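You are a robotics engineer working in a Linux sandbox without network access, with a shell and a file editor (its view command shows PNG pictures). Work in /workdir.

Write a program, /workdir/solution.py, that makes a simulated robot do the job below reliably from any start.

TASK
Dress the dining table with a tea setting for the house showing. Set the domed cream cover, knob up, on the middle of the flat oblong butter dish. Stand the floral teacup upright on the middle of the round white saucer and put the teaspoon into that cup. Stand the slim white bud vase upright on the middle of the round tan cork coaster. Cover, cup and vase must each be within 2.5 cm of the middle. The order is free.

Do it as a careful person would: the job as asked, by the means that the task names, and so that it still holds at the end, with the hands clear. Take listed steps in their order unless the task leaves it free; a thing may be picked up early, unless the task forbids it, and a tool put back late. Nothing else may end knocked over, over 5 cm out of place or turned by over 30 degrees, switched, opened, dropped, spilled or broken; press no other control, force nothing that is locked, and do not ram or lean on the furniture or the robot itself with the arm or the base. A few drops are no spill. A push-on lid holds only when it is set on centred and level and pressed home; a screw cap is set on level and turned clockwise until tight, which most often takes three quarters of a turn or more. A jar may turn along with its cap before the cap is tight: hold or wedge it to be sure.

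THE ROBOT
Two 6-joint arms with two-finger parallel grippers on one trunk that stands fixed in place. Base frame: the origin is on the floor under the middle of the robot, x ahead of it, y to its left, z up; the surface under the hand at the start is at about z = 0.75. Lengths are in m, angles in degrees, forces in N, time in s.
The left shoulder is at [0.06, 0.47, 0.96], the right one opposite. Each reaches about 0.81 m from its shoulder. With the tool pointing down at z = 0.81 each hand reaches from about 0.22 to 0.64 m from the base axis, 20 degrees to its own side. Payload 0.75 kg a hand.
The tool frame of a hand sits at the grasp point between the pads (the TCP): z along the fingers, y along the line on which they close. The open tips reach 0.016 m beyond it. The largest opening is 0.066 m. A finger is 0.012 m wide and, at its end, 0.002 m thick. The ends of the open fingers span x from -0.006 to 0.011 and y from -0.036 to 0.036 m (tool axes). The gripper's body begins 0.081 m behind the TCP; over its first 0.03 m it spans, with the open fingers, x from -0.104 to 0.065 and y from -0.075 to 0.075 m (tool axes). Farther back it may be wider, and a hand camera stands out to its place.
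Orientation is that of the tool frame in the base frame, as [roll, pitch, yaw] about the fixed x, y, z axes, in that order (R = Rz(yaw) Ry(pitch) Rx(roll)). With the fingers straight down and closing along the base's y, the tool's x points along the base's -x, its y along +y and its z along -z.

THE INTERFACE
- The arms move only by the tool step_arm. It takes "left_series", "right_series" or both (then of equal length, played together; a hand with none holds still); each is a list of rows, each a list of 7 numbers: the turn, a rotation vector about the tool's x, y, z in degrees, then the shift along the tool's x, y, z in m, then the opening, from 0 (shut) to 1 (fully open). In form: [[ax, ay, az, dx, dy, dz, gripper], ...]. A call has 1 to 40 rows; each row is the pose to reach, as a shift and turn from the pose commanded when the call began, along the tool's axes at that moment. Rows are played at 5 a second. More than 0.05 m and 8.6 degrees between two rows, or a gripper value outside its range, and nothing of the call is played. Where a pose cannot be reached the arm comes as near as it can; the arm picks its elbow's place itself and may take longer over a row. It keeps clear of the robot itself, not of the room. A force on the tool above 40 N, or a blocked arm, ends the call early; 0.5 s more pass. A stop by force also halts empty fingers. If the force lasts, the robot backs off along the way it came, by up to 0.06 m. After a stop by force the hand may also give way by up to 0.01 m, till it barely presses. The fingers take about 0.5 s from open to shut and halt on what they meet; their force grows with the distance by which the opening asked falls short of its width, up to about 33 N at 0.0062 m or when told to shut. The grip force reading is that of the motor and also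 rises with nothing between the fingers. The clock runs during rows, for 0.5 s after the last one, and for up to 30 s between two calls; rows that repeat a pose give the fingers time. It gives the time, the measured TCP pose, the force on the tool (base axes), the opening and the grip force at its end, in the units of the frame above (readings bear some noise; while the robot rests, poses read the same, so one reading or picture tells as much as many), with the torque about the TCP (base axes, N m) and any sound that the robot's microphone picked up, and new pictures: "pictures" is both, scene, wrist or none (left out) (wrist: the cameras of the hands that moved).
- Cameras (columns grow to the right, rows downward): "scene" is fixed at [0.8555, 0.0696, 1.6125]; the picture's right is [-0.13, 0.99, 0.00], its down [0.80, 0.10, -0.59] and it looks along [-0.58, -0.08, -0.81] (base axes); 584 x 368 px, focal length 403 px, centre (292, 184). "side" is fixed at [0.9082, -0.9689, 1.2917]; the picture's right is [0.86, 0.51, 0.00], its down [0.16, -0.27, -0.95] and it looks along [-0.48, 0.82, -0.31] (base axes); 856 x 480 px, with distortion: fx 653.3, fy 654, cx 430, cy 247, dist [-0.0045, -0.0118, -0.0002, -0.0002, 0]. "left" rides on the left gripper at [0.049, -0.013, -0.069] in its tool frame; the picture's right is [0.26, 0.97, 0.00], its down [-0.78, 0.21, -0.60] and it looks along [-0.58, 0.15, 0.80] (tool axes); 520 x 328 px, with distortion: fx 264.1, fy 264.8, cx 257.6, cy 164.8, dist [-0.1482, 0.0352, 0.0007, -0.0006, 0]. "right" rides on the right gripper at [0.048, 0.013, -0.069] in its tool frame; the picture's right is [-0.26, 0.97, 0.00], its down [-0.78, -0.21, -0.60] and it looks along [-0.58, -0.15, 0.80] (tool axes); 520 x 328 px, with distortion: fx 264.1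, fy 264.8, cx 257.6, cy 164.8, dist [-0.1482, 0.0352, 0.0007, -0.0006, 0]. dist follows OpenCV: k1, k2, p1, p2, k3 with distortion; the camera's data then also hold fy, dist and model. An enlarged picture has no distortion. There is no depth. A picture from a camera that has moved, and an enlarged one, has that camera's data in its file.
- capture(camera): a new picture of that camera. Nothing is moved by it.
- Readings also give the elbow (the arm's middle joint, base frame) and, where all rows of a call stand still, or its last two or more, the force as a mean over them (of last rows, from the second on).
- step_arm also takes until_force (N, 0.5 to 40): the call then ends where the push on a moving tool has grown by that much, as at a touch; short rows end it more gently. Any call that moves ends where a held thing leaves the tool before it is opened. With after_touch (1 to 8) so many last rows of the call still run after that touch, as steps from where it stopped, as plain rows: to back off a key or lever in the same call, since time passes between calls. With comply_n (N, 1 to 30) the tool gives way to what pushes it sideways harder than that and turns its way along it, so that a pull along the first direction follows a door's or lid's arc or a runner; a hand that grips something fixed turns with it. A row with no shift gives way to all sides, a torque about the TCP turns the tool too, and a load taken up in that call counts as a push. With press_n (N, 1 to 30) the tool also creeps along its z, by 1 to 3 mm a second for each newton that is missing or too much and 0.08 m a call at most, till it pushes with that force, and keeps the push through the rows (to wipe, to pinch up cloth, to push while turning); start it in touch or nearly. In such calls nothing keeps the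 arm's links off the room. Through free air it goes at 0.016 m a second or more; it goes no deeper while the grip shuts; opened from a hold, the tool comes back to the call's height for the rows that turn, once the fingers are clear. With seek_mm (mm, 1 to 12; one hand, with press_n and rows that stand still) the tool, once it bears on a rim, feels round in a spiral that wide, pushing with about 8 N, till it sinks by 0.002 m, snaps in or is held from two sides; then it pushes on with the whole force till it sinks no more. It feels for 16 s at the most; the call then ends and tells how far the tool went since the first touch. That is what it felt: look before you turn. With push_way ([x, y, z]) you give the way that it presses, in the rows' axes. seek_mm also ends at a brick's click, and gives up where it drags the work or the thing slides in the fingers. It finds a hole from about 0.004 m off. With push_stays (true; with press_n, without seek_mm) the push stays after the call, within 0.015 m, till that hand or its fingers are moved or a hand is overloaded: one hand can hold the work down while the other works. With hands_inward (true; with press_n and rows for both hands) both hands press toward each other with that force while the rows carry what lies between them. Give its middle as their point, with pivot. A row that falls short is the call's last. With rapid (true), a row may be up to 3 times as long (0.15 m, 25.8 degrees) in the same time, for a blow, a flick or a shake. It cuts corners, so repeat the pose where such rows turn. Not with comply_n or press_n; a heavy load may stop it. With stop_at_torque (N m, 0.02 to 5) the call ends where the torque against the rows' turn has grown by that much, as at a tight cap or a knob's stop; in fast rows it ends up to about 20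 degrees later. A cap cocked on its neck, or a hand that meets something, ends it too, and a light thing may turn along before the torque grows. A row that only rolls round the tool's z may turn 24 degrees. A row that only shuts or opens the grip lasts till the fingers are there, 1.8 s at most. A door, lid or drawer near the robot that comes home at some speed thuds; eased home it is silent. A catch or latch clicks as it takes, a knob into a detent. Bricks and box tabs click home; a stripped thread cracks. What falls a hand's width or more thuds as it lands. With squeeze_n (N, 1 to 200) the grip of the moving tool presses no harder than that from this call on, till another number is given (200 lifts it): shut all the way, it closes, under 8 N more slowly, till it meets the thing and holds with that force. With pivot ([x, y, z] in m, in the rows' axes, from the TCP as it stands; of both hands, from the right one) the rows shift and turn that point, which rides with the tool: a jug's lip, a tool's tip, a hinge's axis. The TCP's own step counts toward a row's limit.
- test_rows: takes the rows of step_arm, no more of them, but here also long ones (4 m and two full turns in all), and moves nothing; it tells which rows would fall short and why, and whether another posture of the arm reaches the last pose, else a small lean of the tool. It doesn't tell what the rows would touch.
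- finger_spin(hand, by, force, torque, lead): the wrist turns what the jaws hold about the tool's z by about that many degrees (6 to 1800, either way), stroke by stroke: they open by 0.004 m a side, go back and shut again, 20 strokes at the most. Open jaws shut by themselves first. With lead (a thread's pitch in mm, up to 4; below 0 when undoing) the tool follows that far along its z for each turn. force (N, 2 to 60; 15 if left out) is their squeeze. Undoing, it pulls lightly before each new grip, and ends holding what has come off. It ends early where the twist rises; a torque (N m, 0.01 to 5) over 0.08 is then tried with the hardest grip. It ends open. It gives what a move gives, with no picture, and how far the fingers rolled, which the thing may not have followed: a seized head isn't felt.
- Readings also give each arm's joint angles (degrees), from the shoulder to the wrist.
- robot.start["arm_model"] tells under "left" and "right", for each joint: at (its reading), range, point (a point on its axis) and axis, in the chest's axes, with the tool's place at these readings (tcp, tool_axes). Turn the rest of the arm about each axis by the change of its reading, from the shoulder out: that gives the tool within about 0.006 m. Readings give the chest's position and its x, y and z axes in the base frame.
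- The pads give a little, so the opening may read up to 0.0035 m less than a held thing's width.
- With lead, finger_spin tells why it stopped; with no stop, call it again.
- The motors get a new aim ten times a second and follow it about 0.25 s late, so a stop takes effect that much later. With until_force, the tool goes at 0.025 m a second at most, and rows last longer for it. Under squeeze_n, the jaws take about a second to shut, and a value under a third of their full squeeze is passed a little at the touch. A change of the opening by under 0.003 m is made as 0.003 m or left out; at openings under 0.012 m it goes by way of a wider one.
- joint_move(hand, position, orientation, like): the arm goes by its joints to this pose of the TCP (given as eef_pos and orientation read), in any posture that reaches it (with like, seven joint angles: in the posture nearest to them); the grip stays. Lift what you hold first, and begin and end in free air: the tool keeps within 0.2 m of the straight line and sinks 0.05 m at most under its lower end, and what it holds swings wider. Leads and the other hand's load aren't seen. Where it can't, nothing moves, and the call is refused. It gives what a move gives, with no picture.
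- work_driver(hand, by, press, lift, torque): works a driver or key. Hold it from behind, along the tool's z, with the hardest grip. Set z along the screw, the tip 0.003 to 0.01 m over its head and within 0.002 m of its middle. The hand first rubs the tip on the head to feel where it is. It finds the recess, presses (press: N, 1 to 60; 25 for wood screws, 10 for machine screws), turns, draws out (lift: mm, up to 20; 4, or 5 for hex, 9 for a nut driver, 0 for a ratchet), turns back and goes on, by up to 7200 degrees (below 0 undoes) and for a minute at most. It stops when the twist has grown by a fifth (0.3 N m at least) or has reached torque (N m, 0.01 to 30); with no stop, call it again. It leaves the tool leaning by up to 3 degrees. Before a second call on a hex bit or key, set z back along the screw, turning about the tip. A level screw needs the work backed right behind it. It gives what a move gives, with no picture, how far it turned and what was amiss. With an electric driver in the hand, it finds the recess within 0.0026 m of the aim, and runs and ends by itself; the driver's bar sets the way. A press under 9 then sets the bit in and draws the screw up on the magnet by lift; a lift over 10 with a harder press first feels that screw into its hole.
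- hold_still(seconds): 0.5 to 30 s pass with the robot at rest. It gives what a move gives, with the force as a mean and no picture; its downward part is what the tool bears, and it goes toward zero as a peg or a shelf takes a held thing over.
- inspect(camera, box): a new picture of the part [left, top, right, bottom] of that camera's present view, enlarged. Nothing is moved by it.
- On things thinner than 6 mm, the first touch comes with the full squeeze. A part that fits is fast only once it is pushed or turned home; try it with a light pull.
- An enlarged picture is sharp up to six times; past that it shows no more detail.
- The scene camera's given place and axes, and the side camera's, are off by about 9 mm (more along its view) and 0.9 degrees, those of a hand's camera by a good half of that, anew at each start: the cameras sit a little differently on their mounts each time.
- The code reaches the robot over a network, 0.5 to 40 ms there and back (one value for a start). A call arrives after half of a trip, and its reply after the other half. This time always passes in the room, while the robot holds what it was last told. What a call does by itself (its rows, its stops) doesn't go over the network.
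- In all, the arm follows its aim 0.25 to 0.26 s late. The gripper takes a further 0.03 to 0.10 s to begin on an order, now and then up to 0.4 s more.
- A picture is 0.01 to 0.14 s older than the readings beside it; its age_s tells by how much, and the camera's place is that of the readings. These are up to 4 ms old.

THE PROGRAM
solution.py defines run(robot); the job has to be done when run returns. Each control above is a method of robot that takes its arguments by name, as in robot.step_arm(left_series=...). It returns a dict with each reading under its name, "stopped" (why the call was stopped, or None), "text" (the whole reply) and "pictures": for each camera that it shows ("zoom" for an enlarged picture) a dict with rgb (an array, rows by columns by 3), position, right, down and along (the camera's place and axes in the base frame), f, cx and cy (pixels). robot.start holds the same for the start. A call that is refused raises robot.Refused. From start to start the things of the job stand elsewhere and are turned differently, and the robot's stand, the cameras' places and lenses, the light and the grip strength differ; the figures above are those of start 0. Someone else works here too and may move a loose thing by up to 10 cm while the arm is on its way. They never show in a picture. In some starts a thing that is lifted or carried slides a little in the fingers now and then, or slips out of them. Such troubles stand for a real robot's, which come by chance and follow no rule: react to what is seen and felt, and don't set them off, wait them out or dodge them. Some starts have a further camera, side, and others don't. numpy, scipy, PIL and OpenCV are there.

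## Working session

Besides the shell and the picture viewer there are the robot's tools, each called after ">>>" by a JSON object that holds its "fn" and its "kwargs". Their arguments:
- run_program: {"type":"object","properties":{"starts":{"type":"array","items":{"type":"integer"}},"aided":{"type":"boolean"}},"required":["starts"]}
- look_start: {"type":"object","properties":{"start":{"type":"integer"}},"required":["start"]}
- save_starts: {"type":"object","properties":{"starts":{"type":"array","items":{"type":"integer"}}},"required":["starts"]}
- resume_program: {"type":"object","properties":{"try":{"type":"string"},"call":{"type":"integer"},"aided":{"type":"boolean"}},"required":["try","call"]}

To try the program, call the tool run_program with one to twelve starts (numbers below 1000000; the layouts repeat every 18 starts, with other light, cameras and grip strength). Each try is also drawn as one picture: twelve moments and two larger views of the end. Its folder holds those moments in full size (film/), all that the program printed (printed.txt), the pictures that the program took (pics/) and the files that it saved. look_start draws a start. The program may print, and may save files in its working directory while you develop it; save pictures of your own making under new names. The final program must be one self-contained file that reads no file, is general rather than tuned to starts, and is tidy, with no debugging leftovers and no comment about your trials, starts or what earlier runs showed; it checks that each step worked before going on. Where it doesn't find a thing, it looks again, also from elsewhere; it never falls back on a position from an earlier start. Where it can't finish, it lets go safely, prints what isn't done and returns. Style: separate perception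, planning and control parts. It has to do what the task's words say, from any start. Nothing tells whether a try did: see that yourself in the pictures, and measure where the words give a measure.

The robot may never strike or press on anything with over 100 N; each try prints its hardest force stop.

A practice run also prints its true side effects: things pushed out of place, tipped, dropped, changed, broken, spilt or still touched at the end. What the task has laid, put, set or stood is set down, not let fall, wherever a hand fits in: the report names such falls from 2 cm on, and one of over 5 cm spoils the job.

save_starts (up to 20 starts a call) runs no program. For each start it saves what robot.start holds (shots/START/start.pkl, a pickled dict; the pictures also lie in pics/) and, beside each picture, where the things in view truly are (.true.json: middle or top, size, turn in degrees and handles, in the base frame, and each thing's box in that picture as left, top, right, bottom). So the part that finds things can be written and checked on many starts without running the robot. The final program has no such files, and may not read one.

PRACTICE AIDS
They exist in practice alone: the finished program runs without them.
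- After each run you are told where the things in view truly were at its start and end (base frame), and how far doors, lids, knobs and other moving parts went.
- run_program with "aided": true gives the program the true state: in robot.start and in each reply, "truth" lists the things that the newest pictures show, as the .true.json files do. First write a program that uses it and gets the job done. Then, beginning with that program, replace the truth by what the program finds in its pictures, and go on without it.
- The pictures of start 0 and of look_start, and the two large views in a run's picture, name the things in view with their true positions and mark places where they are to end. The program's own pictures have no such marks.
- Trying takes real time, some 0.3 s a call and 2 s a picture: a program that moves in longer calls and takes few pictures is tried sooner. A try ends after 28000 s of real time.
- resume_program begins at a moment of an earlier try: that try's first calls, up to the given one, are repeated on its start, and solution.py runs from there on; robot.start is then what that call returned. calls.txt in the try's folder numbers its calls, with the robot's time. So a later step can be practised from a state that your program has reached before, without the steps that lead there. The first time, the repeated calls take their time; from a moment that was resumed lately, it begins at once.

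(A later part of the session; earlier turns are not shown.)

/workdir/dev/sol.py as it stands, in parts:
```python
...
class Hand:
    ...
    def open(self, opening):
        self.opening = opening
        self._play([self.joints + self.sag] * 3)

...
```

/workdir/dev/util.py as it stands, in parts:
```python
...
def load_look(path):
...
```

```bash
cd /workdir && cat src/40_control.py src/50_task.py
```

```text
# ======================================================================================
# Control
# ======================================================================================

FRICTION = np.radians([0.12, 0.85, 0.35, 0.15, 0.3, 0.15])   # the lead that keeps each joint moving
ROW_SHIFT, ROW_TURN = 0.028, np.radians(6.0)                 # the most that a row moves at full pace
SQUEEZE = 30
HELD_WIDTHS = {"cover": (0.008, 0.030), "vase": (0.018, 0.045), "cup": (0.0012, 0.009), "spoon": (0.002, 0.013)}


class Setback(Exception):
    """A step did not go as planned."""


class Hand:
    """One arm with its gripper and camera.

    Its true pose is that of the joint readings plus errors: six joint offsets and a twist for the rest.
    A Kalman filter learns them from the pictures.
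    """

    def __init__(self, robot, side):
        self.robot, self.side, self.arm = robot, side, Arm(robot.start, side)
        self.errors = np.zeros(12)
        self.covariance = np.diag(np.r_[np.radians([2, 2, 3, 3, 3, 4]), spread((0.008, 0.008, 0.004), 0.5)] ** 2)
        self.sag, self.friction = np.zeros(6), FRICTION.copy()
        self.opening, self.held, self.grip = FULL_OPENING, None, None
        self._read(robot.start)
        self.command = self.arm.tool(self.joints)
        picture = robot.start["pictures"].get(side) or robot.capture(camera=side)["pictures"][side]
        self.mount = true_mount(picture, inverse(self.command) @ camera_pose(picture), self.width)

    def _read(self, reply):
        reading = frame(reply[self.side + "_eef_pos"], turn("xyz", reply[self.side + "_orientation"]))
        self.joints, self.width = self.arm.joints(reading), reply[self.side + "_gripper_width"]

    # ---- where it truly is

    def pose_at(self, joints):
        return nudged(self.arm.tool(joints + self.errors[:6]), self.errors[6:])

    @property
    def pose(self):
        return self.pose_at(self.joints)

    def joints_for(self, poses):
        """The joint readings at which the tool truly is at these poses, and whether it can get there."""
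        tools = np.array(poses)
        tools[..., :3, 3] -= self.errors[6:9]
        tools[..., :3, :3] = cv2.Rodrigues(-self.errors[9:])[0] @ tools[..., :3, :3]
        joints = self.arm.joints(tools) - self.errors[:6]
        within = (joints > JOINT_LOW).all(-1) & (joints < JOINT_HIGH).all(-1)
        return joints, within & (self.arm.spare_reach(tools) > 0.001)

    def bodies(self):
        upper, fore, _ = self.arm.links(self.joints + self.errors[:6])
        return gripper(self.pose, self.width) + [(ARM_LINK, upper), (ARM_LINK, fore)]

    def _sensitivity(self):
        columns = [difference(self.pose_at(self.joints + step), self.pose) / 1e-4 for step in 1e-4 * np.eye(6)]
        return np.c_[np.transpose(columns), np.eye(6)]

    def belief(self):
        sensitivity = self._sensitivity()
        return Belief(self.pose, sensitivity @ self.covariance @ sensitivity.T)

    def learn(self, belief):
        """Take over what a fit has made of this hand's belief."""
        gain = self.covariance @ self._sensitivity().T @ belief.weight
        self.errors += gain @ difference(belief.pose, belief.prior)
        self.errors[6:] += difference(belief.pose, self.pose)
        self.covariance -= gain @ (np.linalg.inv(belief.weight) - belief.covariance) @ gain.T
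        self.forget(0.1)

    def forget(self, amount):
        """The errors change with posture and load; an amount of 1 stands for a long move."""
        self.covariance[6:, 6:] += amount * np.diag(spread(0.003, 0.8) ** 2)

    # ---- moves

    def _play(self, aims, **options):
        """Command the joint values, one row each."""
        for first in range(0, len(aims), 40):
            tools = [self.arm.tool(aim) for aim in aims[first:first + 40]]
            steps = [inverse(self.command) @ tool for tool in tools]
            rows = [[*Rotation.from_matrix(step[:3, :3]).as_rotvec(degrees=True), *step[:3, 3],
                     self.opening / FULL_OPENING] for step in steps]
            try:
                reply = self.robot.step_arm(**{self.side + "_series": np.array(rows).tolist()}, **options)
            except self.robot.Refused as refusal:
                raise Setback(f"the {self.side} arm refused a move: {refusal}") from refusal
            self._read(reply)
            self.command = self.arm.tool(self.joints + self.sag) if reply["stopped"] else tools[-1]
            if reply["stopped"]:
                raise Setback(f"the {self.side} arm stopped: {reply['stopped']}")

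    def _follow(self, path, pace, touching=False):
        """Ease along a path of joint readings, leading each joint by its friction, and learn how it lags."""
        path = np.vstack([self.joints, path])
        tools = [self.arm.tool(joints) for joints in path]
        steps = np.array([difference(after, before) for before, after in zip(tools, tools[1:])])
        effort = np.cumsum(np.r_[0, np.maximum(length(steps[:, :3]) / ROW_SHIFT, length(steps[:, 3:]) / ROW_TURN)])
        time = np.linspace(0, 1, int(1.3 * effort[-1] / pace) + 3)
        eased = effort[-1] * (time - 0.3 * np.sin(2 * np.pi * time) / (2 * np.pi))
        course = np.transpose([np.interp(eased, effort, values) for values in path.T])
        aims, way = [], np.zeros(6)
        for before, after in zip(course, course[1:]):
            way = np.clip(way + np.clip((after - before) / np.radians(0.15), -1, 1), -1, 1)
            aims.append(after + self.sag + self.friction * way)
        aims += [aims[-1], course[-1] + self.sag]
        self._play(np.maximum(aims, JOINT_LOW - np.radians([5, 0, 5, 5, 5, 5])))
        self.forget(effort[-1] / 15)
        if not touching:
            lag = np.clip(course[-1] - self.joints, -0.03, 0.03)
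            self.sag = np.clip(self.sag + 0.65 * lag, -0.1, 0.1)
            self.friction = np.clip(self.friction + 0.2 * lag * way, 0.5 * FRICTION, 2 * FRICTION)

    def swing(self, pose):
        """Go to the pose by the joints' shortest way."""
        joints = np.clip(self.joints_for(pose)[0], JOINT_LOW, JOINT_HIGH)
        self._follow(np.linspace(self.joints, joints, 20)[1:], 1.0)

    def go(self, poses, pace, touching=False):
        """Go through the poses, as near to each as the joints allow."""
        joints = np.unwrap(np.vstack([self.joints, self.joints_for(poses)[0]]), axis=0)[1:]
        self._follow(np.clip(joints, JOINT_LOW, JOINT_HIGH), pace, touching)

    def reach(self, pose, pace=0.5, tolerance=0.0012):
        """Go straight to the pose, and correct till the hand is there."""
        for _ in range(5):
            miss = difference(pose, self.pose)
            if length(miss[:3]) < tolerance and length(miss[3:]) < 10 * tolerance:
                return
            self.go(line(self.pose, pose), pace)
        if length(difference(pose, self.pose)[:3]) > tolerance + 0.004:
            raise Setback(f"the {self.side} hand does not get where it is sent")

    def open(self, opening):
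        self.opening = opening
        self._play([self.joints + self.sag] * 3)

    def shut(self):
        self.opening = 0.0
        self._play([self.joints + self.sag] * 7, squeeze_n=SQUEEZE)

    def feels(self, name):
        """Whether the shut fingers are as far apart as this thing keeps them."""
        least, most = HELD_WIDTHS[name]
        return least < self.width < most
# ======================================================================================
# The task
# ======================================================================================

STEPS = {"cover": "set the cover on the butter dish", "cup": "stand the cup on the saucer",
         "spoon": "put the spoon into the cup", "vase": "stand the vase on the coaster"}
ROUNDS = 20              # of looking at the table and moving one thing
CARRY_TRIES = 4
TOLERANCE = 0.018        # from the middle; what the task allows, less the error of the measurement
RESERVES = (12, 7, 3)    # degrees that the joints keep from their limits; the first that gives a plan is taken
# Where the left hand waits and looks from (x, y, z, azimuth); the right one mirrors it.
VIEWPOINTS = [(0.30, 0.46, 1.08, -72), (0.28, 0.20, 1.08, -15), (0.50, 0.30, 1.08, -90), (0.30, 0.40, 1.08, -20)]


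def is_done(name, poses):
    if name not in poses or BASES[name] not in poses:
        return False
    pose, base = poses[name], poses[BASES[name]]
    if name == "spoon":
        return in_cup(pose, poses)
    askew = name == "cover" and abs(wrapped(yaw_of(pose) - yaw_of(base), 180)) > 15
    off = max(apart(pose, base), apart(pose @ frame(SHAPES[name].middle), base))
    return off < TOLERANCE and tilt_of(pose) < 8 and not askew


def disturbed(before, now):
    """Whether any thing has gone, or is so far from where it was that a plan no longer holds."""
    changes = [difference(now[name], before[name]) for name in before if name in now]
    return len(changes) < len(before) or any(length(change[:3]) > 0.015 or length(change[3:]) > 0.25
                                             for change in changes)


def withdraw(hand, viewpoint=0):
    """Rise clear of the things with empty fingers, and go to a viewpoint."""
    if hand.opening == 0:
        hand.open(min(hand.width + 0.03, FULL_OPENING))
    if bottom(gripper(hand.pose, hand.width)) < HOVER_Z - 0.02:
        near = within_reach(hand, backed_off(hand.pose, NEAR))
        hand.go(line(hand.pose, near) + line(near, hover_over(hand, hand.pose)), 0.6)
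    x, y, z, azimuth = VIEWPOINTS[viewpoint % len(VIEWPOINTS)]
    mirror = 1 if hand.side == "left" else -1
    place = tool_at((x, mirror * y, z), 0, mirror * azimuth, 5)
    if length(difference(place, hand.pose)[:3]) > 0.05 or hand.opening < FULL_OPENING:
        hand.opening = FULL_OPENING
        hand.swing(place)


def pick_up(scene, hand, name, grasp):
    """Close in on a thing, looking at each stage, and grip it."""
    planned = dict(scene.poses)

    def target():
        if not scene.look(hand, name) or disturbed(planned, scene.poses):
            raise Setback(f"the table has changed on the way to the {name}")
        return scene.poses[name] @ grasp

    hand.opening = OPENINGS[name]
    hand.swing(hover_over(hand, planned[name] @ grasp))
    hand.reach(backed_off(target(), NEAR), 0.6, 0.003)
    on_table = name == "spoon"
    hand.reach(shifted(target(), 0.006 * on_table * UP), 0.3)
    tool = target()
    hand.reach(shifted(tool, 0.004 * on_table * UP), 0.2)
    if on_table:
        hand.go(line(hand.pose, shifted(tool, -0.0015 * UP)), 0.1, touching=True)
    hand.shut()
    if not hand.feels(name):
        raise Setback(f"the fingers missed the {name}")
    scene.picked_up(hand, name)
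    hand.forget(0.5)


def lift(hand, height):
    if lowest(hand.held, hand.pose @ hand.grip) < TABLE_Z + height:
        hand.go(line(hand.pose, raised(hand, hand.pose, hand.held, hand.grip, height)), 0.3)


def check_hold(scene, hand, point=None):
    if not (hand.feels(hand.held) and scene.look(hand, hand.held, point)):
        raise Setback(f"the {hand.held} is not in the fingers as it was")


def bring(scene, hand, intended):
    """Carry the held thing till it is just over its seat, or over a stopover; gives that goal."""
    name, planned = hand.held, dict(scene.poses)
    plan = Planner(scene).plan_held(hand, intended)
    if not plan:
        raise Setback(f"there is no way to carry the {name}")
    _, _, goal, path = plan

    def checked(goal):
        check_hold(scene, hand, goal[:3, 3])
        if disturbed(planned, scene.poses):
            raise Setback(f"the table has changed on the way with the {name}")
        if is_stopover(goal):
            return goal
        return min(seats(name, scene.poses), key=lambda seat: length(difference(seat, goal)))

    hand.go(path, 0.6)
    goal = checked(goal)
    hand.reach(shifted(goal, 0.015 * UP) @ inverse(hand.grip), 0.3, 0.002)
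    return checked(goal)


def set_down(scene, hand, goal):
    """Lower the held thing till it rests at the goal, let go and see where it is."""
    name = hand.held
    hand.reach(shifted(goal, 0.004 * UP) @ inverse(hand.grip), 0.2)
    hand.go(line(hand.pose, shifted(goal, -0.002 * UP) @ inverse(hand.grip)), 0.1, touching=True)
    let_go(scene, hand)
    scene.look(hand, name, goal[:3, 3])


def let_go(scene, hand):
    opening = OPENINGS[hand.held]
    scene.released(hand)
    hand.open(opening)
    hand.forget(0.5)


def put_back(scene, hand):
    """Take the held thing over everything to where it came from, and set it down as it hangs."""
    name, home = hand.held, scene.last_seen[hand.held] @ inverse(hand.grip)
    if apart(hand.pose, home) > 0.03:
        lift(hand, CARRY_HEIGHTS[-1])
        hand.go(line(hand.pose, raised(hand, home, name, hand.grip, CARRY_HEIGHTS[-1])), 0.6)
    goal = grounded(name, hand.pose @ hand.grip, scene.poses)
    hand.go(line(hand.pose, shifted(goal, -0.002 * UP) @ inverse(hand.grip)), 0.2, touching=True)


def deliver(scene, hand, intended):
    """Set the held thing down at its goal or, failing that, where it came from. The hand ends empty."""
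    name = hand.held
    for attempt in range(CARRY_TRIES + 1):
        try:
            if attempt == CARRY_TRIES:
                put_back(scene, hand)
                break
            lift(hand, CARRY_HEIGHTS[1 if attempt and name == "spoon" else 0])
            check_hold(scene, hand)
            return set_down(scene, hand, bring(scene, hand, intended))
        except Setback as setback:
            print(setback)
        if not hand.held:
            return
        hand.shut()
        if not hand.feels(name):
            scene.lost(hand)
            raise Setback(f"the {name} has slipped from the fingers")
    let_go(scene, hand)


def next_step(scene):
    """The first open step for which there is a plan, with its hand, grasp and goal."""
    planner = Planner(scene)
    for name, reserve in itertools.product(STEPS, RESERVES):
        ready = name != "spoon" or is_done("cup", scene.poses)
        if ready and name in scene.poses and not is_done(name, scene.poses):
            plan = planner.plan(name, scene.poses[name], planner.all_grasps(name), reserve)
            if plan:
                return name, *plan[:3]
    return None


def run(robot):
    hands = {side: Hand(robot, side) for side in HANDS}
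    scene, fruitless = Scene(robot, hands), 0
    for rounds_left in range(ROUNDS, -1, -1):
        try:
            for hand in hands.values():
                withdraw(hand, fruitless)
            scene.survey()
            if all(is_done(name, scene.poses) for name in STEPS) or fruitless == len(VIEWPOINTS) or not rounds_left:
                break
            step = next_step(scene)
            fruitless = 0 if step else fruitless + 1
            if step:
                name, hand, grasp, goal = step
                for other in hands.values():
                    withdraw(other)
                pick_up(scene, hand, name, grasp)
                deliver(scene, hand, goal)
        except Setback as setback:
            print(setback)
    for name, step in STEPS.items():
        print(("done: " if is_done(name, scene.poses) else "NOT done: ") + step)
```

```bash
cd /workdir && cat dev/x_debug.py dev/util.py dev/build.py dev/ed.py dev/t_survey.py dev/t_plan.py; ls; ls runs 2>/dev/null | tail -30
```

```text
# ---------------------------------------------------------------- debug wrappers (dev only)
import time as _time, pickle as _pickle, traceback as _tb
_NAMES={'butter dish lid':'cover','floral teacup':'cup','teaspoon':'spoon','bud vase':'vase','coaster':'coaster','gold-rimmed saucer':'saucer','butter dish':'dish'}
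_log=open('log.txt','w'); _S={'n':0,'truth':{},'t':0,'calls':0}
np.set_printoptions(suppress=True,precision=1,linewidth=220)
def _p(*a): print(f"[{_S['calls']} {_S['t']:.0f}s]",*a,file=_log,flush=True)
_print=print
class _Robot:
    def __init__(s,r): s._r=r; s.start=r.start; s.Refused=r.Refused; s._take(r.start)
    def _take(s,rep):
        _S['t']=rep.get('time',_S['t'])
        for o in rep.get('truth') or []:
            if o['name'] in _NAMES and 'centre' in o: 
                k=_NAMES[o['name']]; old=_S['truth'].get(k); _S['truth'][k]=o
                if old and k not in _S.get('busy',()) and length(np.subtract(old['centre'],o['centre']))>0.004: _p('MOVED',k,old['centre'],'->',o['centre'],'yaw',old.get('yaw'),o.get('yaw'),'tilt',o.get('tilt'))
        if rep.get('stopped'): _p('STOPPED',rep['stopped'],'|',rep['text'][:300].replace('\n',' '))
        for l in rep.get('text','').split('\n'):
            if any(w in l.lower() for w in ('sound','heard','thud','short')): _p('TEXT',l[:200])
    def __getattr__(s,k):
        f=getattr(s._r,k)
        def g(**kw):
            rep=f(**kw); _S['calls']+=1; s._take(rep); return rep
        return g
def _draw(view,poses):
    im=np.ascontiguousarray((255*(np.clip(view.image,0,255)/255)**0.8).astype(np.uint8))
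    for name in poses:
        o=seen_outline(view,name,poses,90)
        for p in view.pixels(carry(poses[name],o.points)):
            x,y=np.round(p).astype(int)
            if 0<=x<im.shape[1] and 0<=y<im.shape[0]: im[y:y+2,x:x+2]=(255,0,0)
    return cv2.resize(im,(600,368))
_MID={'cover':(0,0,.0372),'cup':(.0143,0,.033),'vase':(0,0,.075),'spoon':(0,0,.0068),'dish':(0,0,.0075),'saucer':(0,0,.0078),'coaster':(0,0,.003)}
_commit=Scene.commit
def _c(self,views,poses):
    before={s:h.pose for s,h in self.hands.items()}; grips={s:h.grip for s,h in self.hands.items()}
    _commit(self,views,poses); _S['n']+=1; n=_S['n']
    cv2.imwrite(f'look{n:02d}.jpg',np.hstack([_draw(v,poses) for v in views[:3]])[...,::-1])
    _S['busy']=[h.held for h in self.hands.values()]
    _pickle.dump(dict(poses=poses,truth=dict(_S['truth']),views=[dict(camera=v.camera,image=cv2.imencode('.jpg',np.clip(v.image,0,255).astype(np.uint8),[1,97])[1],valid=cv2.imencode('.png',v.valid)[1],focal=v.focal,centre=v.centre,pose=v.pose,tool=v.carrier.pose,width=self.hands[v.camera].width if v.camera in self.hands else None) for v in views]),open(f'look{n:02d}.pkl','wb'))
    _p(f'LOOK {n}',' '.join(f"{name[:3]}:"+'/'.join(('%d'%(e*100) if s>0.15 else '-') for s,e in [evidence(v,name,poses) for v in views]) for name in poses))
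    for v in views:
        if v.camera in self.hands:
            h=self.hands[v.camera]; sc=[1e3,1e3,1e3,57,57,57]
            _p('   ',v.camera,'corr',difference(h.pose,before[v.camera])*sc,f'w {h.width*1e3:.1f}',*(['grip',difference(h.grip,grips[v.camera])[3:]*57,(carry(h.grip,_MID[h.held])-carry(grips[v.camera],_MID[h.held]))*1e3,f'tilt {tilt_of(poses[h.held]):.1f}'] if h.held else []))
    if _S['truth']:
        e={k:(carry(poses[k],_MID[k])-_S['truth'][k]['centre'])*1e3 for k in poses if k in _S['truth']}
        g=np.median(list(e.values()),0)*[1,1,0]
        _p('    err',g,' '.join(f"{k[:3]}{x-g}"+(f"t{_S['truth'][k].get('tilt')}" if _S['truth'][k].get('tilt') else '') for k,x in e.items() if length(x-g)>3 or _S['truth'][k].get('tilt')))
Scene.commit=_c
def _wrap(f,show):
    def g(*a,**k):
        t=_time.process_time()
        try: r=f(*a,**k)
        except Setback as e: _p('SETBACK in',f.__name__,e); raise
        if f.__name__!='check_hold': _p(f.__name__,show(r,*a),f'cpu {_time.process_time()-t:.1f}')
        return r
    return g
Scene.find=_wrap(Scene.find,lambda r,s,v,n,sp,*a:f'{n} spots {len(sp)} -> {None if r[0] is None else np.round(r[0][:3,3]*1e3)} {r[1]:.2f}')
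_show=lambda r,s,n,*a:f'{n if isinstance(n,str) else n.held} '+('none' if not r else f'{r[0].side} goal {np.round(r[2][:3,3]*1e3)} tilt {180-tilt_of(r[2]@r[1]):.0f} top {max(T[2,3] for T in r[3]):.2f} q {np.degrees(r[0].joints_for(r[2]@r[1])[0]).round()}')
Planner.plan=_wrap(Planner.plan,_show); Planner.plan_held=_wrap(Planner.plan_held,_show)
Hand.reach=_wrap(Hand.reach,lambda r,h,T,*a:f'miss {difference(T,h.pose)*[1e3,1e3,1e3,57,57,57]}')
Hand.shut=_wrap(Hand.shut,lambda r,h:f'width {h.width*1e3:.1f} z {h.pose[2,3]*1e3:.1f}')
Hand.open=_wrap(Hand.open,lambda r,h,o:f'width {h.width*1e3:.1f} z {h.pose[2,3]*1e3:.1f}')
for _n in ('pick_up','deliver','set_down','bring','put_back','check_hold'): globals()[_n]=_wrap(globals()[_n],lambda r,*a:'ok')
_run=run
def run(robot):
    try: _run(_Robot(robot))
    except Exception: _p(_tb.format_exc()); raise
    _print('end:',' '.join(f"{k} {apart(frame(_S['truth'][k]['centre'])@frame(rotation=turn('z',_S['truth'][k]['yaw']))@frame(np.negative(_MID[k])),frame(_S['truth'][b]['centre']))*1e3:.0f}" for k,b in BASES.items() if k in _S['truth'] and b in _S['truth']))
    _print('looks',_S['n'],'cpu',round(_time.process_time()))
import sys,pickle,json,time; sys.path.insert(0,'/workdir/dev')
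from sol import *
from PIL import Image
NAMES={'butter dish lid':'cover','floral teacup':'cup','teaspoon':'spoon','bud vase':'vase','coaster':'coaster','gold-rimmed saucer':'saucer','butter dish':'dish'}
def truth_poses(tr):
    out={}
    for o in tr:
        if 'centre' in o and o['name'] in NAMES:
            n=NAMES[o['name']]; T=standing(*o['centre'][:2],o['yaw'],o['foot_top_z'][0])
            if n=='cup': T=T@frame((-0.0143,0,0))
            out[n]=T
    return out
def layout(s):
    out={}
    for c in('scene','side'): out.update(truth_poses(json.load(open(f'/workdir/shots/{s%18}/pics/000_{c}.true.json'))['things']))
    return out
def shot(s): return pickle.load(open(f'/workdir/shots/{s}/start.pkl','rb'))
def draw(view,poses,scale=1,bodies=()):
    im=cv2.resize(np.clip(view.image,0,255).astype(np.uint8),None,fx=scale,fy=scale,interpolation=cv2.INTER_CUBIC)
    for solid,T in bodies:
        q=view.pixels(carry(T,solid.corners)); cv2.polylines(im,[cv2.convexHull(np.clip((q+0.5)*scale,-5000,5000).astype(np.int32))],True,(0,255,0))
    for name in poses:
        o=seen_outline(view,name,poses,150)
        for p in view.pixels(carry(poses[name],o.points)):
            x,y=np.round((p+0.5)*scale-0.5).astype(int)
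            if 0<=x<im.shape[1] and 0<=y<im.shape[0]: im[y:y+2,x:x+2]=(255,0,0)
    return im
def montage(ims,cols,path,size=None):
    ims=[Image.fromarray(i) if not isinstance(i,Image.Image) else i for i in ims]
    w,h=size or (max(i.size[0] for i in ims),max(i.size[1] for i in ims))
    W=Image.new('RGB',(w*cols,h*((len(ims)+cols-1)//cols)))
    for j,i in enumerate(ims):
        if size: i=i.copy(); i.thumbnail(size,Image.LANCZOS)
        W.paste(i,(j%cols*w,j//cols*h))
    W.save(path)
FIRM=spread(1e-5,1e-3); LOOSE_ON_TABLE=spread((0.02,0.02,1e-4),(0.01,0.01,20))
def fit(views,beliefs,slacks,others={},cams=()): adjust(list(beliefs.values())+list(cams),matcher(views,beliefs,others),slacks)
def load_look(path):
    d=pickle.load(open(path,'rb')); views=[]
    for v in d['views']:
        w=View.__new__(View); w.image=cv2.imdecode(v['image'],1).astype(np.float32); w.valid=cv2.imdecode(v['valid'],0)
        w.focal,w.centre,w.camera=v['focal'],v['centre'],v['camera']; w._directions,w._contrasts,w.screens={}, {}, []
        w.carrier=Belief(v['tool'],spread(0.002,0.5)); w.mount=inverse(v['tool'])@v['pose']; w.width=v['width']
        if v['width'] is not None: w.screened(fingers(v['tool'],v['width']),0.001)
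        views.append(w)
    return d['poses'],views,d['truth']
import glob,sys
parts=[open(f).read().strip('\n') for f in sorted(glob.glob('/workdir/src/*.py'))]
text='\n\n\n'.join(parts)+'\n'
open('/workdir/dev/sol.py','w').write(text)
if len(sys.argv)>1:
    for extra in sys.argv[1:]: text+='\n\n'+open(f'/workdir/dev/{extra}.py').read()
open('/workdir/solution.py','w').write(text)
def sub(f,a,b,count=1):
    f='/workdir/'+f; s=open(f).read(); assert a in s,(f,a); open(f,'w').write(s.replace(a,b,count))
from util import *
class Fake:
    def __init__(s,d): s.d=d; s.start=d['start']
    def capture(s,camera): return {'pictures':{camera:s.d.get(camera) or s.start['pictures'][camera]}}
    def inspect(s,camera,box): return {'pictures':{'zoom':s.d['zoom']}}
np.set_printoptions(suppress=True,precision=1,linewidth=200)
ims=[]
for s in map(int,sys.argv[1:]):
    d=pickle.load(open(f'../runs/005_start{s}/park.pkl','rb')); r=Fake(d); t=time.time()
    hands={h:Hand(r,h) for h in HANDS}
    for h in HANDS: hands[h].joints=d['joints'][h]
    sc=Scene(r,hands); keep={}
    commit=sc.commit
    def c(views,poses): keep['v']=views; commit(views,poses)
    sc.commit=c; sc.survey(); tr=layout(s)
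    print(s,f'{time.time()-t:.0f}s')
    for n in sc.poses: print('  ',n,(sc.poses[n][:3,3]-tr[n][:3,3])*1e3,f'{wrapped(yaw_of(sc.poses[n])-yaw_of(tr[n]),SHAPES[n].period or 1):.1f}',[tuple(np.round(evidence(v,n,sc.poses),2).tolist()) for v in keep['v']])
    for h in HANDS: print('  ',h,np.degrees(hands[h].errors[:6]),hands[h].errors[6:]*[1e3,1e3,1e3,57,57,57])
    ims+=[draw(v,sc.poses,1,[(so,v.carrier.pose@T) for so,T,_ in v.screens]) for v in keep['v'][:3]]
montage(ims,3,f'/tmp/a{sys.argv[1]}.png')
from util import *
import sol
sol.true_mount=lambda p,m,o:m
np.set_printoptions(suppress=True,precision=2,linewidth=200)
def simulate(s,poses):
    r=type('R',(),{'start':shot(s)}); hands={h:Hand(r,h) for h in HANDS}; sc=Scene(r,hands); sc.poses=poses
    sc.table_points=np.vstack([carry(pose, 0.8 * SHAPES[name].corners)[:, :2] for name, pose in layout(s).items()]+[carry(pose, 0.8 * SHAPES[name].corners)[:, :2] for name, pose in poses.items()])
    out=f'{s:2d}'
    for leg in range(9):
        if all(is_done(n,sc.poses) for n in STEPS): break
        t=time.time(); st=next_step(sc)
        if not st: out+=f' | NONE {time.time()-t:.0f}s'; break
        name,hand,g,goal=st; tl=lambda T:round(180-tilt_of(T)); a,b=sc.poses[name]@g,goal@g
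        path=Planner(sc).transfer(name,sc.poses[name],goal[None],{hand:g[None]},2)[3]
        top=max(lowest(name,T@inverse(g)) for T in path)-TABLE_Z
        bend=np.degrees(hand.joints_for([a,b]+path)[0][:,2].min())
        out+=f" | {name[:3]} {hand.side[0]} t{tl(a)}/{tl(b)} b{bend:.0f} h{top*100:.0f}"+(f' {time.time()-t:.0f}s' if time.time()-t>2 else '')+(f' via{goal[:2,3]}' if is_stopover(goal) else '')
        sc.poses={**sc.poses,name:goal}
    return out
if __name__=='__main__':
    for s in range(int(sys.argv[1]),int(sys.argv[2])): print(simulate(s,layout(s)),flush=True)
dev
pics
runs
shots
solution.py
src
start0
004_start9
005_start1
005_start11
005_start13
005_start14
005_start5
005_start6
006_start0
007_start0
008_start1
008_start2
008_start3
008_start4
008_start5
008_start6
009_start10
009_start11
009_start12
009_start7
009_start8
009_start9
010_start7
011_start13
011_start14
011_start15
011_start16
011_start17
011_start25
011_start27
011_start28
```

```bash
cd /workdir && ls runs/011_start28 | head -30; ls runs/011_start28 | wc -l; head -c 3500 runs/011_start28/log.txt; echo; grep -n "STOPPED\|MOVED\|SETBACK\|TEXT" runs/011_start16/log.txt | cut -c1-330
```

```text
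calls.txt
film
film.png
log.txt
look01.jpg
look01.pkl
look02.jpg
look02.pkl
look03.jpg
look03.pkl
look04.jpg
look04.pkl
look05.jpg
look05.pkl
look06.jpg
look06.pkl
look07.jpg
look07.pkl
look08.jpg
look08.pkl
look09.jpg
look09.pkl
look10.jpg
look10.pkl
look11.jpg
look11.pkl
look12.jpg
look12.pkl
look13.jpg
look13.pkl
109
[3 10s] find dish spots 45 -> [593.  60. 750.] 0.97 cpu 1.5
[3 10s] find saucer spots 45 -> [367.  80. 750.] 0.98 cpu 0.3
[3 10s] find coaster spots 45 -> [ 406. -233.  750.] 0.88 cpu 0.3
[3 10s] find cover spots 45 -> [635. 271. 750.] 0.92 cpu 1.7
[3 10s] find vase spots 45 -> [ 593. -114.  750.] 0.75 cpu 0.3
[4 10s] find cup spots 45 -> [ 460. -172.  751.] 0.74 cpu 2.3
[6 10s] find cup spots 4 -> [ 458. -185.  750.] 0.41 cpu 1.4
[7 10s] find spoon spots 45 -> [ 350. -101.  750.] 0.79 cpu 19.8
[7 10s] LOOK 1 dis:98/97/97 sau:98/97/98 coa:-/84/96 cov:92/97/93 vas:74/86/86 cup:74/30/16 spo:70/70/81
[7 10s]     left corr [ 3.3  4.7  1.  -0.9 -0.4  0.9] w 65.9
[7 10s]     right corr [ 6.1  9.2 -0.7  2.4  0.6 -0.2] w 65.9
[7 10s]     err [3.2 7.3 0. ] cup[   7.2 -432.2   -0.4] spo[-6.  -2.9  0.2]
[7 10s] plan cover left goal [592.  48. 756.] tilt 40 top 0.86 q [-35.  24.  44. -27.  37.  44.] cpu 0.0
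[10 44s] find cup spots 4 -> [ 459. -185.  750.] 0.48 cpu 0.6
[10 44s] LOOK 2 dis:98/97 sau:98/- coa:-/95 cov:91/96 vas:74/86 cup:73/24 spo:70/-
[10 44s]     left corr [-0.4 -0.6 -1.5 -0.4  0.1  0.3] w 51.9
[10 44s]     err [3.1 7.5 0. ] cup[   7.2 -432.4   -0.4] spo[-6.  -3.   0.2]
[13 51s] reach miss [-1.9 -0.6 -1.1  0.   0.5  0.1] cpu 0.0
[15 51s] LOOK 3 dis:98/98 sau:98/- coa:-/- cov:91/92 vas:74/79 cup:71/15 spo:70/-
[15 51s]     left corr [-0.8 -0.4  0.8  0.1 -0.  -0.2] w 51.9
[15 51s]     err [2.6 7.  0. ] cup[  10.  -431.1    0.2] spo[-5.5 -2.6  0.2]
[17 56s] reach miss [-0.7  0.  -0.1 -0.2 -0.  -0.2] cpu 0.0
[19 56s] LOOK 4 dis:97/99 sau:98/- coa:-/- cov:91/92 vas:73/- cup:71/- spo:70/-
[19 56s]     left corr [-0.4  0.7  1.4  0.2 -0.   0.2] w 51.9
[19 56s]     err [2.7 7.  0. ] cup[   9.9 -431.     0.2] spo[-5.5 -2.6  0.2]
[20 58s] reach miss [ 0.  -0.2 -0.2  0.  -0.1 -0.2] cpu 0.0
[21 60s] shut width 22.2 z 822.8 cpu 0.0
[21 60s] pick_up ok cpu 3.5
[22 63s] MOVED cover [0.635, 0.251, 0.787] -> [0.628, 0.252, 0.804] yaw 90.0 89.0 tilt 2
[24 63s] LOOK 5 dis:98/99 sau:98/- coa:-/- vas:73/96 cup:72/19 spo:70/- cov:93/88
[24 63s]     left corr [ 0.1 -0.   0.2 -0.1 -0.1 -0. ] w 22.2 grip [-0.2 -0.7  0.4] [-0.5  0.   0.3] tilt 1.4
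[24 63s]     err [2.8 7.2 0. ] cup[  10.4 -431.8    0.2] spo[-5.6 -2.8  0.2] cov[-0.3  0.5  0.1]t2
[24 63s] plan cover left goal [592.  48. 756.] tilt 39 top 0.86 q [-35.  23.  41. -25.  39.  42.] cpu 0.0
[24 63s] plan_held cover left goal [592.  48. 756.] tilt 39 top 0.86 q [-35.  23.  41. -25.  39.  42.] cpu 0.0
[27 69s] find cup spots 4 -> [ 522. -170.  750.] 0.33 cpu 0.5
[27 69s] LOOK 6 dis:93/- sau:99/- coa:-/- vas:84/- spo:-/- cov:94/92
[27 69s]     left corr [-2.7 -1.3  0.2 -0.1  0.2  0.2] w 22.2 grip [ 0.8 -0.6  0.2] [-0.1  0.8  0.1] tilt 0.9
[27 69s]     err [ 2.6  7.  -0. ] spo[-5.4 -2.6  0.2] cov[-0.8 -0.4 -0.1]t1
[27 69s] SETBACK in bring the table has changed on the way with the cover
[28 72s] shut width 22.2 z 859.4 cpu 0.0
[31 73s] LOOK 7 dis:97/- sau:96/- coa:85/89 vas:75/- spo:-/- cov:93/92
[31 73s]     left corr [-0.3 -0.3  0.4  0.   0.2 -0.1] w 22.2 grip [ 0.2  0.3 -0.2] [-0.1  0.1  0. ] tilt 1.2
[31 73s]     err [2.1 6.7 0. ] spo[-5.  -2.2  0.2] cov[-0.6 -0.   0.3]t1
[31 73s] plan cover left goal [593.  48. 756.] tilt 39 top 0.86 q [-35.  23.  41. -24.  39.  41.] cpu 0.0
[31 73s] plan_held cover left goal [593.  48. 756.] tilt 39 top 0.86 q [-35.  23.  41. -24.  39.  41.] cpu 0.0
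[34 75s] LOOK 8 dis:93/- sau:99/- coa:-/- vas:83/99 spo:-/- cov:95/93
[34 75s]     left corr [0.2 0.3 0.4 0.  0.  0. ]
35:[34 73s] MOVED cover [0.525, 0.286, 0.787] -> [0.52, 0.288, 0.818] yaw 90.0 90.0 tilt 1
76:[67 122s] MOVED cup [0.315, 0.34, 0.784] -> [0.313, 0.342, 0.821] yaw -4.0 -4.0 tilt 3
82:[70 125s] STOPPED stopped in row 7 (left hand): the held thing left the tool; the commanded pose is now the measured one | time: 125.3 left_eef_pos: [0.2819, 0.2445, 0.8473] left_orientation: [172.4, 0.3, 155.1] left_ft_force: [-1.6, 0.8, -1.6] left_ft_torque: [-0.32, -0.22, -0.03] left_gripper_width: 0.0 left_grip_force: 19.
83:[70 125s] SETBACK in bring the left arm stopped: stopped in row 7 (left hand): the held thing left the tool; the commanded pose is now the measured one
85:[71 127s] SETBACK in deliver the cup has slipped from the fingers
108:[90 157s] MOVED cup [0.305, 0.292, 0.785] -> [0.306, 0.291, 0.824] yaw 8.0 8.0 tilt 3
148:[134 224s] MOVED spoon [0.319, -0.049, 0.757] -> [0.318, -0.048, 0.795] yaw 0.0 0.0 tilt 2
154:[137 227s] STOPPED stopped in row 9 (left hand): the held thing left the tool; the commanded pose is now the measured one | time: 227.0 left_eef_pos: [0.2819, -0.0337, 0.8798] left_orientation: [-177.0, 11.7, -176.7] left_ft_force: [-1.5, 5.9, -0.8] left_ft_torque: [-0.01, 0.03, -0.01] left_gripper_width: 0.0 left_grip_force
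155:[137 227s] TEXT heard: thud, thud
156:[137 227s] SETBACK in bring the left arm stopped: stopped in row 9 (left hand): the held thing left the tool; the commanded pose is now the measured one
158:[138 229s] SETBACK in deliver the spoon has slipped from the fingers
191:[170 322s] MOVED vase [0.497, -0.257, 0.825] -> [0.495, -0.258, 0.858] yaw -82.0 -82.0 tilt 1
```

View /workdir/runs/011_start28/look01.jpg

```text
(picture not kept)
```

```bash
cd /workdir && for s in 13 27; do echo == $s; grep -n "STOPPED\|MOVED\|TEXT\|plan_held" runs/011_start$s/log.txt | cut -c1-230 | head -16; done
```

```text
== 13
27:[24 65s] MOVED cover [0.642, 0.286, 0.787] -> [0.637, 0.288, 0.812] yaw 90.0 90.0 tilt 1
31:[26 65s] plan_held cover left goal [ 450. -150.  750.] tilt 49 top 0.92 q [-61.  15.  32.  25.  28. -33.] cpu 0.1
66:[63 130s] MOVED cover [0.447, -0.152, 0.787] -> [0.443, -0.155, 0.815] yaw 0.0 1.0 tilt 1
71:[65 130s] plan_held cover right goal [593. -39. 756.] tilt 41 top 0.87 q [ 41.  27.  51. -19.  28.  29.] cpu 0.0
106:[101 190s] MOVED cup [0.348, 0.143, 0.784] -> [0.344, 0.144, 0.817] yaw -1.0 -2.0 tilt 1
111:[103 190s] plan_held cup left goal [436.   5. 755.] tilt 8 top 0.85 q [-55.  32.  53.   3.  62.  51.] cpu 0.0
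139:[131 234s] MOVED spoon [0.326, -0.213, 0.757] -> [0.366, -0.277, 0.757] yaw 71.0 70.0 tilt 18
166:[154 270s] MOVED spoon [0.366, -0.277, 0.757] -> [0.366, -0.277, 0.794] yaw 70.0 70.0 tilt 18
172:[157 270s] plan_held spoon right goal [475.   1. 810.] tilt 47 top 0.92 q [ 60.  27.  50. -51.  57. -88.] cpu 0.1
173:[158 277s] STOPPED stopped in row 23 (right hand): the held thing left the tool; the commanded pose is now the measured one | time: 276.7 left_eef_pos: [0.2971, 0.4488, 1.0939] left_orientation: [178.9, 8.4, 106.3] left_ft_for
209:[196 378s] STOPPED stopped in row 10 (right hand): the held thing left the tool; the commanded pose is now the measured one | time: 378.2 left_eef_pos: [0.2972, 0.4488, 1.0939] left_orientation: [178.9, 8.4, 106.3] left_ft_for
== 27
28:[19 58s] MOVED cover [0.706, 0.131, 0.787] -> [0.694, 0.137, 0.799] yaw 90.0 90.0 tilt 1
33:[21 58s] plan_held cover left goal [586. -46. 756.] tilt 47 top 0.86 q [-44.  14.  26.  -4.  30.   7.] cpu 0.0
58:[43 97s] MOVED cup [0.428, 0.163, 0.783] -> [0.364, 0.237, 0.783] yaw 0.0 -7.0 tilt 0
84:[66 131s] MOVED cup [0.364, 0.239, 0.784] -> [0.364, 0.239, 0.823] yaw -6.0 -7.0 tilt 2
89:[68 131s] plan_held cup left goal [442. -16. 755.] tilt 8 top 0.85 q [-50.  30.  50.  -2.  62. -73.] cpu 0.0
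126:[109 198s] MOVED spoon [0.323, -0.167, 0.757] -> [0.327, -0.175, 0.757] yaw 110.0 110.0 tilt 0
127:[109 198s] STOPPED stopped in row 10 (right hand): the held thing left the tool; the commanded pose is now the measured one | time: 198.5 left_eef_pos: [0.3033, 0.4595, 1.0876] left_orientation: [178.6, 5.2, 104.9] left_ft_for
152:[132 244s] MOVED spoon [0.326, -0.176, 0.757] -> [0.327, -0.176, 0.794] yaw 111.0 111.0 tilt 0
158:[135 244s] plan_held spoon right goal [473.   6. 810.] tilt 24 top 0.93 q [49. 29. 44. -2. 50. 16.] cpu 0.1
195:[172 308s] MOVED vase [0.587, -0.192, 0.825] -> [0.584, -0.194, 0.853] yaw 31.0 30.0 tilt 1
200:[174 308s] plan_held vase right goal [ 440. -238.  756.] tilt 15 top 0.92 q [30. 64. 95.  5. 43.  3.] cpu 0.0
```

```bash
cd /workdir && python3 -c "
import json
d=json.load(open('shots/0/pics/000_scene.true.json'))
for t in d['things']: print(t)
print([k for k in d])
"; ls shots | tr '\n' ' '
```

```text
{'name': 'butter dish lid', 'centre': [0.555, 0.227, 0.787], 'size': [0.15, 0.086, 0.075], 'yaw': 90.0, 'tilt': 0, 'foot_top_z': [0.75, 0.824], 'handles': [[0.555, 0.227, 0.82]], 'box': [347, 288, 424, 342]}
{'name': 'butter dish', 'top': [0.576, -0.008, 0.756], 'size': [0.134, 0.07], 'yaw': 94.0}
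{'name': 'floral teacup', 'centre': [0.325, 0.196, 0.783], 'size': [0.117, 0.088, 0.066], 'yaw': 0.0, 'tilt': 0, 'foot_top_z': [0.75, 0.816], 'box': [356, 187, 395, 234]}
{'name': 'saucer', 'top': [0.39, 0.047, 0.755], 'size': [0.069, 0.069], 'yaw': 0.0}
{'name': 'teaspoon', 'centre': [0.337, -0.064, 0.757], 'size': [0.14, 0.029, 0.014], 'yaw': 5.0, 'tilt': 0, 'foot_top_z': [0.75, 0.764], 'handles': [[0.318, -0.066, 0.757]], 'box': [257, 191, 269, 237]}
{'name': 'bud vase', 'centre': [0.516, -0.227, 0.825], 'size': [0.06, 0.058, 0.15], 'yaw': -13.0, 'tilt': 0, 'foot_top_z': [0.75, 0.9], 'box': [155, 234, 191, 282]}
{'name': 'coaster', 'top': [0.358, -0.203, 0.756], 'size': [0.08, 0.08], 'yaw': 74.0}
{'name': 'coaster', 'centre': [0.358, -0.203, 0.753], 'size': [0.1, 0.1, 0.006], 'yaw': 74.0, 'tilt': 0, 'foot_top_z': [0.75, 0.756], 'box': [187, 197, 229, 232]}
{'name': 'gold-rimmed saucer', 'centre': [0.39, 0.047, 0.759], 'size': [0.144, 0.144, 0.018], 'yaw': 0.0, 'tilt': 0, 'foot_top_z': [0.75, 0.768], 'box': [277, 210, 338, 264]}
{'name': 'butter dish', 'centre': [0.576, -0.008, 0.758], 'size': [0.19, 0.12, 0.016], 'yaw': 94.0, 'tilt': 0, 'foot_top_z': [0.75, 0.766], 'box': [224, 281, 317, 342]}
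['time_s', 'things']
0 1 10 11 12 13 14 15 16 17 18 19 2 3 4 5 6 7 8 9 
```

```bash
cd /workdir && cp -r src /tmp/src_v2 && cd dev && export OMP_NUM_THREADS=1 && python3 - <<'E'
from util import *
import glob
fs=sorted(glob.glob('../runs/011_start13/look*.pkl'))
print(len(fs))
p,v,t=load_look(fs[-1]); print(t['spoon']); print(t['vase'])
E
cd ..; for d in runs/009_start* runs/011_start1[4567] runs/011_start2[57]; do grep "LOOK" $d/log.txt | head -1 | cut -c1-150;  grep "LOOK" $d/log.txt | tail -1 | cut -c1-150; done
```

```text
66
{'name': 'teaspoon', 'centre': [0.369, -0.215, 0.758], 'size': [0.14, 0.029, 0.014], 'yaw': 112.0, 'tilt': 176, 'foot_top_z': [0.747, 0.769], 'handles': [[0.376, -0.233, 0.759]]}
{'name': 'bud vase', 'centre': [0.549, -0.319, 0.825], 'size': [0.06, 0.058, 0.15], 'yaw': -85.0, 'tilt': 0, 'foot_top_z': [0.75, 0.9]}
[6 9s] LOOK 1 dis:99/97/96 sau:99/96/97 coa:94/95/96 cov:95/97/87 vas:79/71/87 cup:91/91/81 spo:70/62/80
[189 295s] LOOK 41 dis:97/98/95 sau:99/97/96 coa:89/91/93 cov:77/89/78 cup:84/74/70 spo:61/22/73 vas:82/81/88
[6 10s] LOOK 1 dis:98/92/97 sau:98/94/98 coa:92/99/96 cov:99/98/91 vas:90/74/92 cup:92/88/81 spo:82/61/83
[156 244s] LOOK 33 dis:96/85/90 sau:97/96/97 coa:93/90/95 cov:86/83/90 cup:86/72/70 spo:70/53/81 vas:84/80/90
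[6 11s] LOOK 1 dis:97/95/97 sau:97/98/97 coa:93/82/89 cov:95/93/88 vas:86/89/72 cup:87/91/82 spo:79/79/84
[165 257s] LOOK 36 dis:92/96/96 sau:95/95/92 coa:93/79/92 cov:92/76/76 cup:75/76/77 spo:86/51/78 vas:86/81/78
[6 9s] LOOK 1 dis:98/93/97 sau:98/97/96 coa:84/92/96 cov:93/94/89 vas:81/88/86 cup:83/84/86 spo:76/60/80
[322 502s] LOOK 61 dis:93/91/96 sau:98/96/93 coa:87/82/97 cov:83/92/95 cup:75/82/78 spo:36/42/78 vas:79/82/81
[6 10s] LOOK 1 dis:98/97/96 sau:98/98/97 coa:89/82/88 cov:97/98/91 vas:93/94/94 cup:90/91/80 spo:78/68/78
[190 295s] LOOK 41 dis:95/96/90 sau:98/98/93 coa:89/87/85 cov:70/82/82 cup:79/82/77 spo:49/67/84 vas:95/93/84
[16 9s] LOOK 1 dis:98/93/97 sau:98/98/95 coa:90/80/96 cov:93/94/96 vas:75/77/89 cup:87/80/87 spo:85/42/74
[265 502s] LOOK 50 dis:95/93/98 sau:98/98/95 coa:90/60/94 cov:81/84/94 spo:57/41/56 vas:78/74/82 cup:76/73/78
[7 10s] LOOK 1 dis:93/98/98 sau:96/97/97 coa:90/82/96 cov:91/98/92 vas:75/92/86 cup:80/66/73 spo:83/73/79
[171 274s] LOOK 33 dis:93/94/98 sau:88/96/94 coa:80/76/96 cov:88/91/76 cup:71/67/66 spo:72/56/64 vas:75/89/82
[7 10s] LOOK 1 dis:98/95/97 sau:99/98/98 coa:87/86/97 cov:89/91/93 vas:87/66/98 cup:86/78/69 spo:82/57/84
[161 256s] LOOK 34 dis:92/91/96 sau:98/98/96 coa:86/73/95 cov:84/93/93 cup:68/76/79 spo:87/73/47 vas:80/79/85
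[18 10s] LOOK 1 dis:98/96/96 sau:98/98/97 coa:80/67/96 cov:93/91/91 vas:77/85/93 cup:86/92/78 spo:73/59/75
[274 630s] LOOK 39 dis:93/94/96/88 sau:98/96/95/89 coa:84/73/93/80 cov:72/94/93/82 cup:81/81/79/81 vas:78/82/83/80
[7 9s] LOOK 1 dis:97/96/97 sau:98/98/96 coa:88/84/96 cov:96/97/95 vas:93/91/99 cup:81/89/85 spo:71/72/72
[242 398s] LOOK 45 dis:92/97/96 sau:98/98/96 coa:77/88/95 cov:78/83/84 cup:71/77/75 spo:74/56/72 vas:88/87/80
[7 10s] LOOK 1 dis:98/96/97 sau:97/97/97 coa:95/76/95 cov:96/98/92 vas:81/75/89 cup:85/84/84 spo:81/81/84
[199 315s] LOOK 44 dis:95/96/97 sau:96/97/97 coa:90/75/96 cov:89/78/95 cup:81/73/74 spo:69/85/77 vas:80/78/84
[7 9s] LOOK 1 dis:98/96/96 sau:98/98/97 coa:87/76/96 cov:97/96/97 vas:91/79/88 cup:85/85/86 spo:80/-/71
[193 328s] LOOK 40 dis:94/85/95 sau:98/94/95 coa:85/74/93 cov:80/84/92 cup:64/66/65 spo:68/63/78 vas:77/78/84
```

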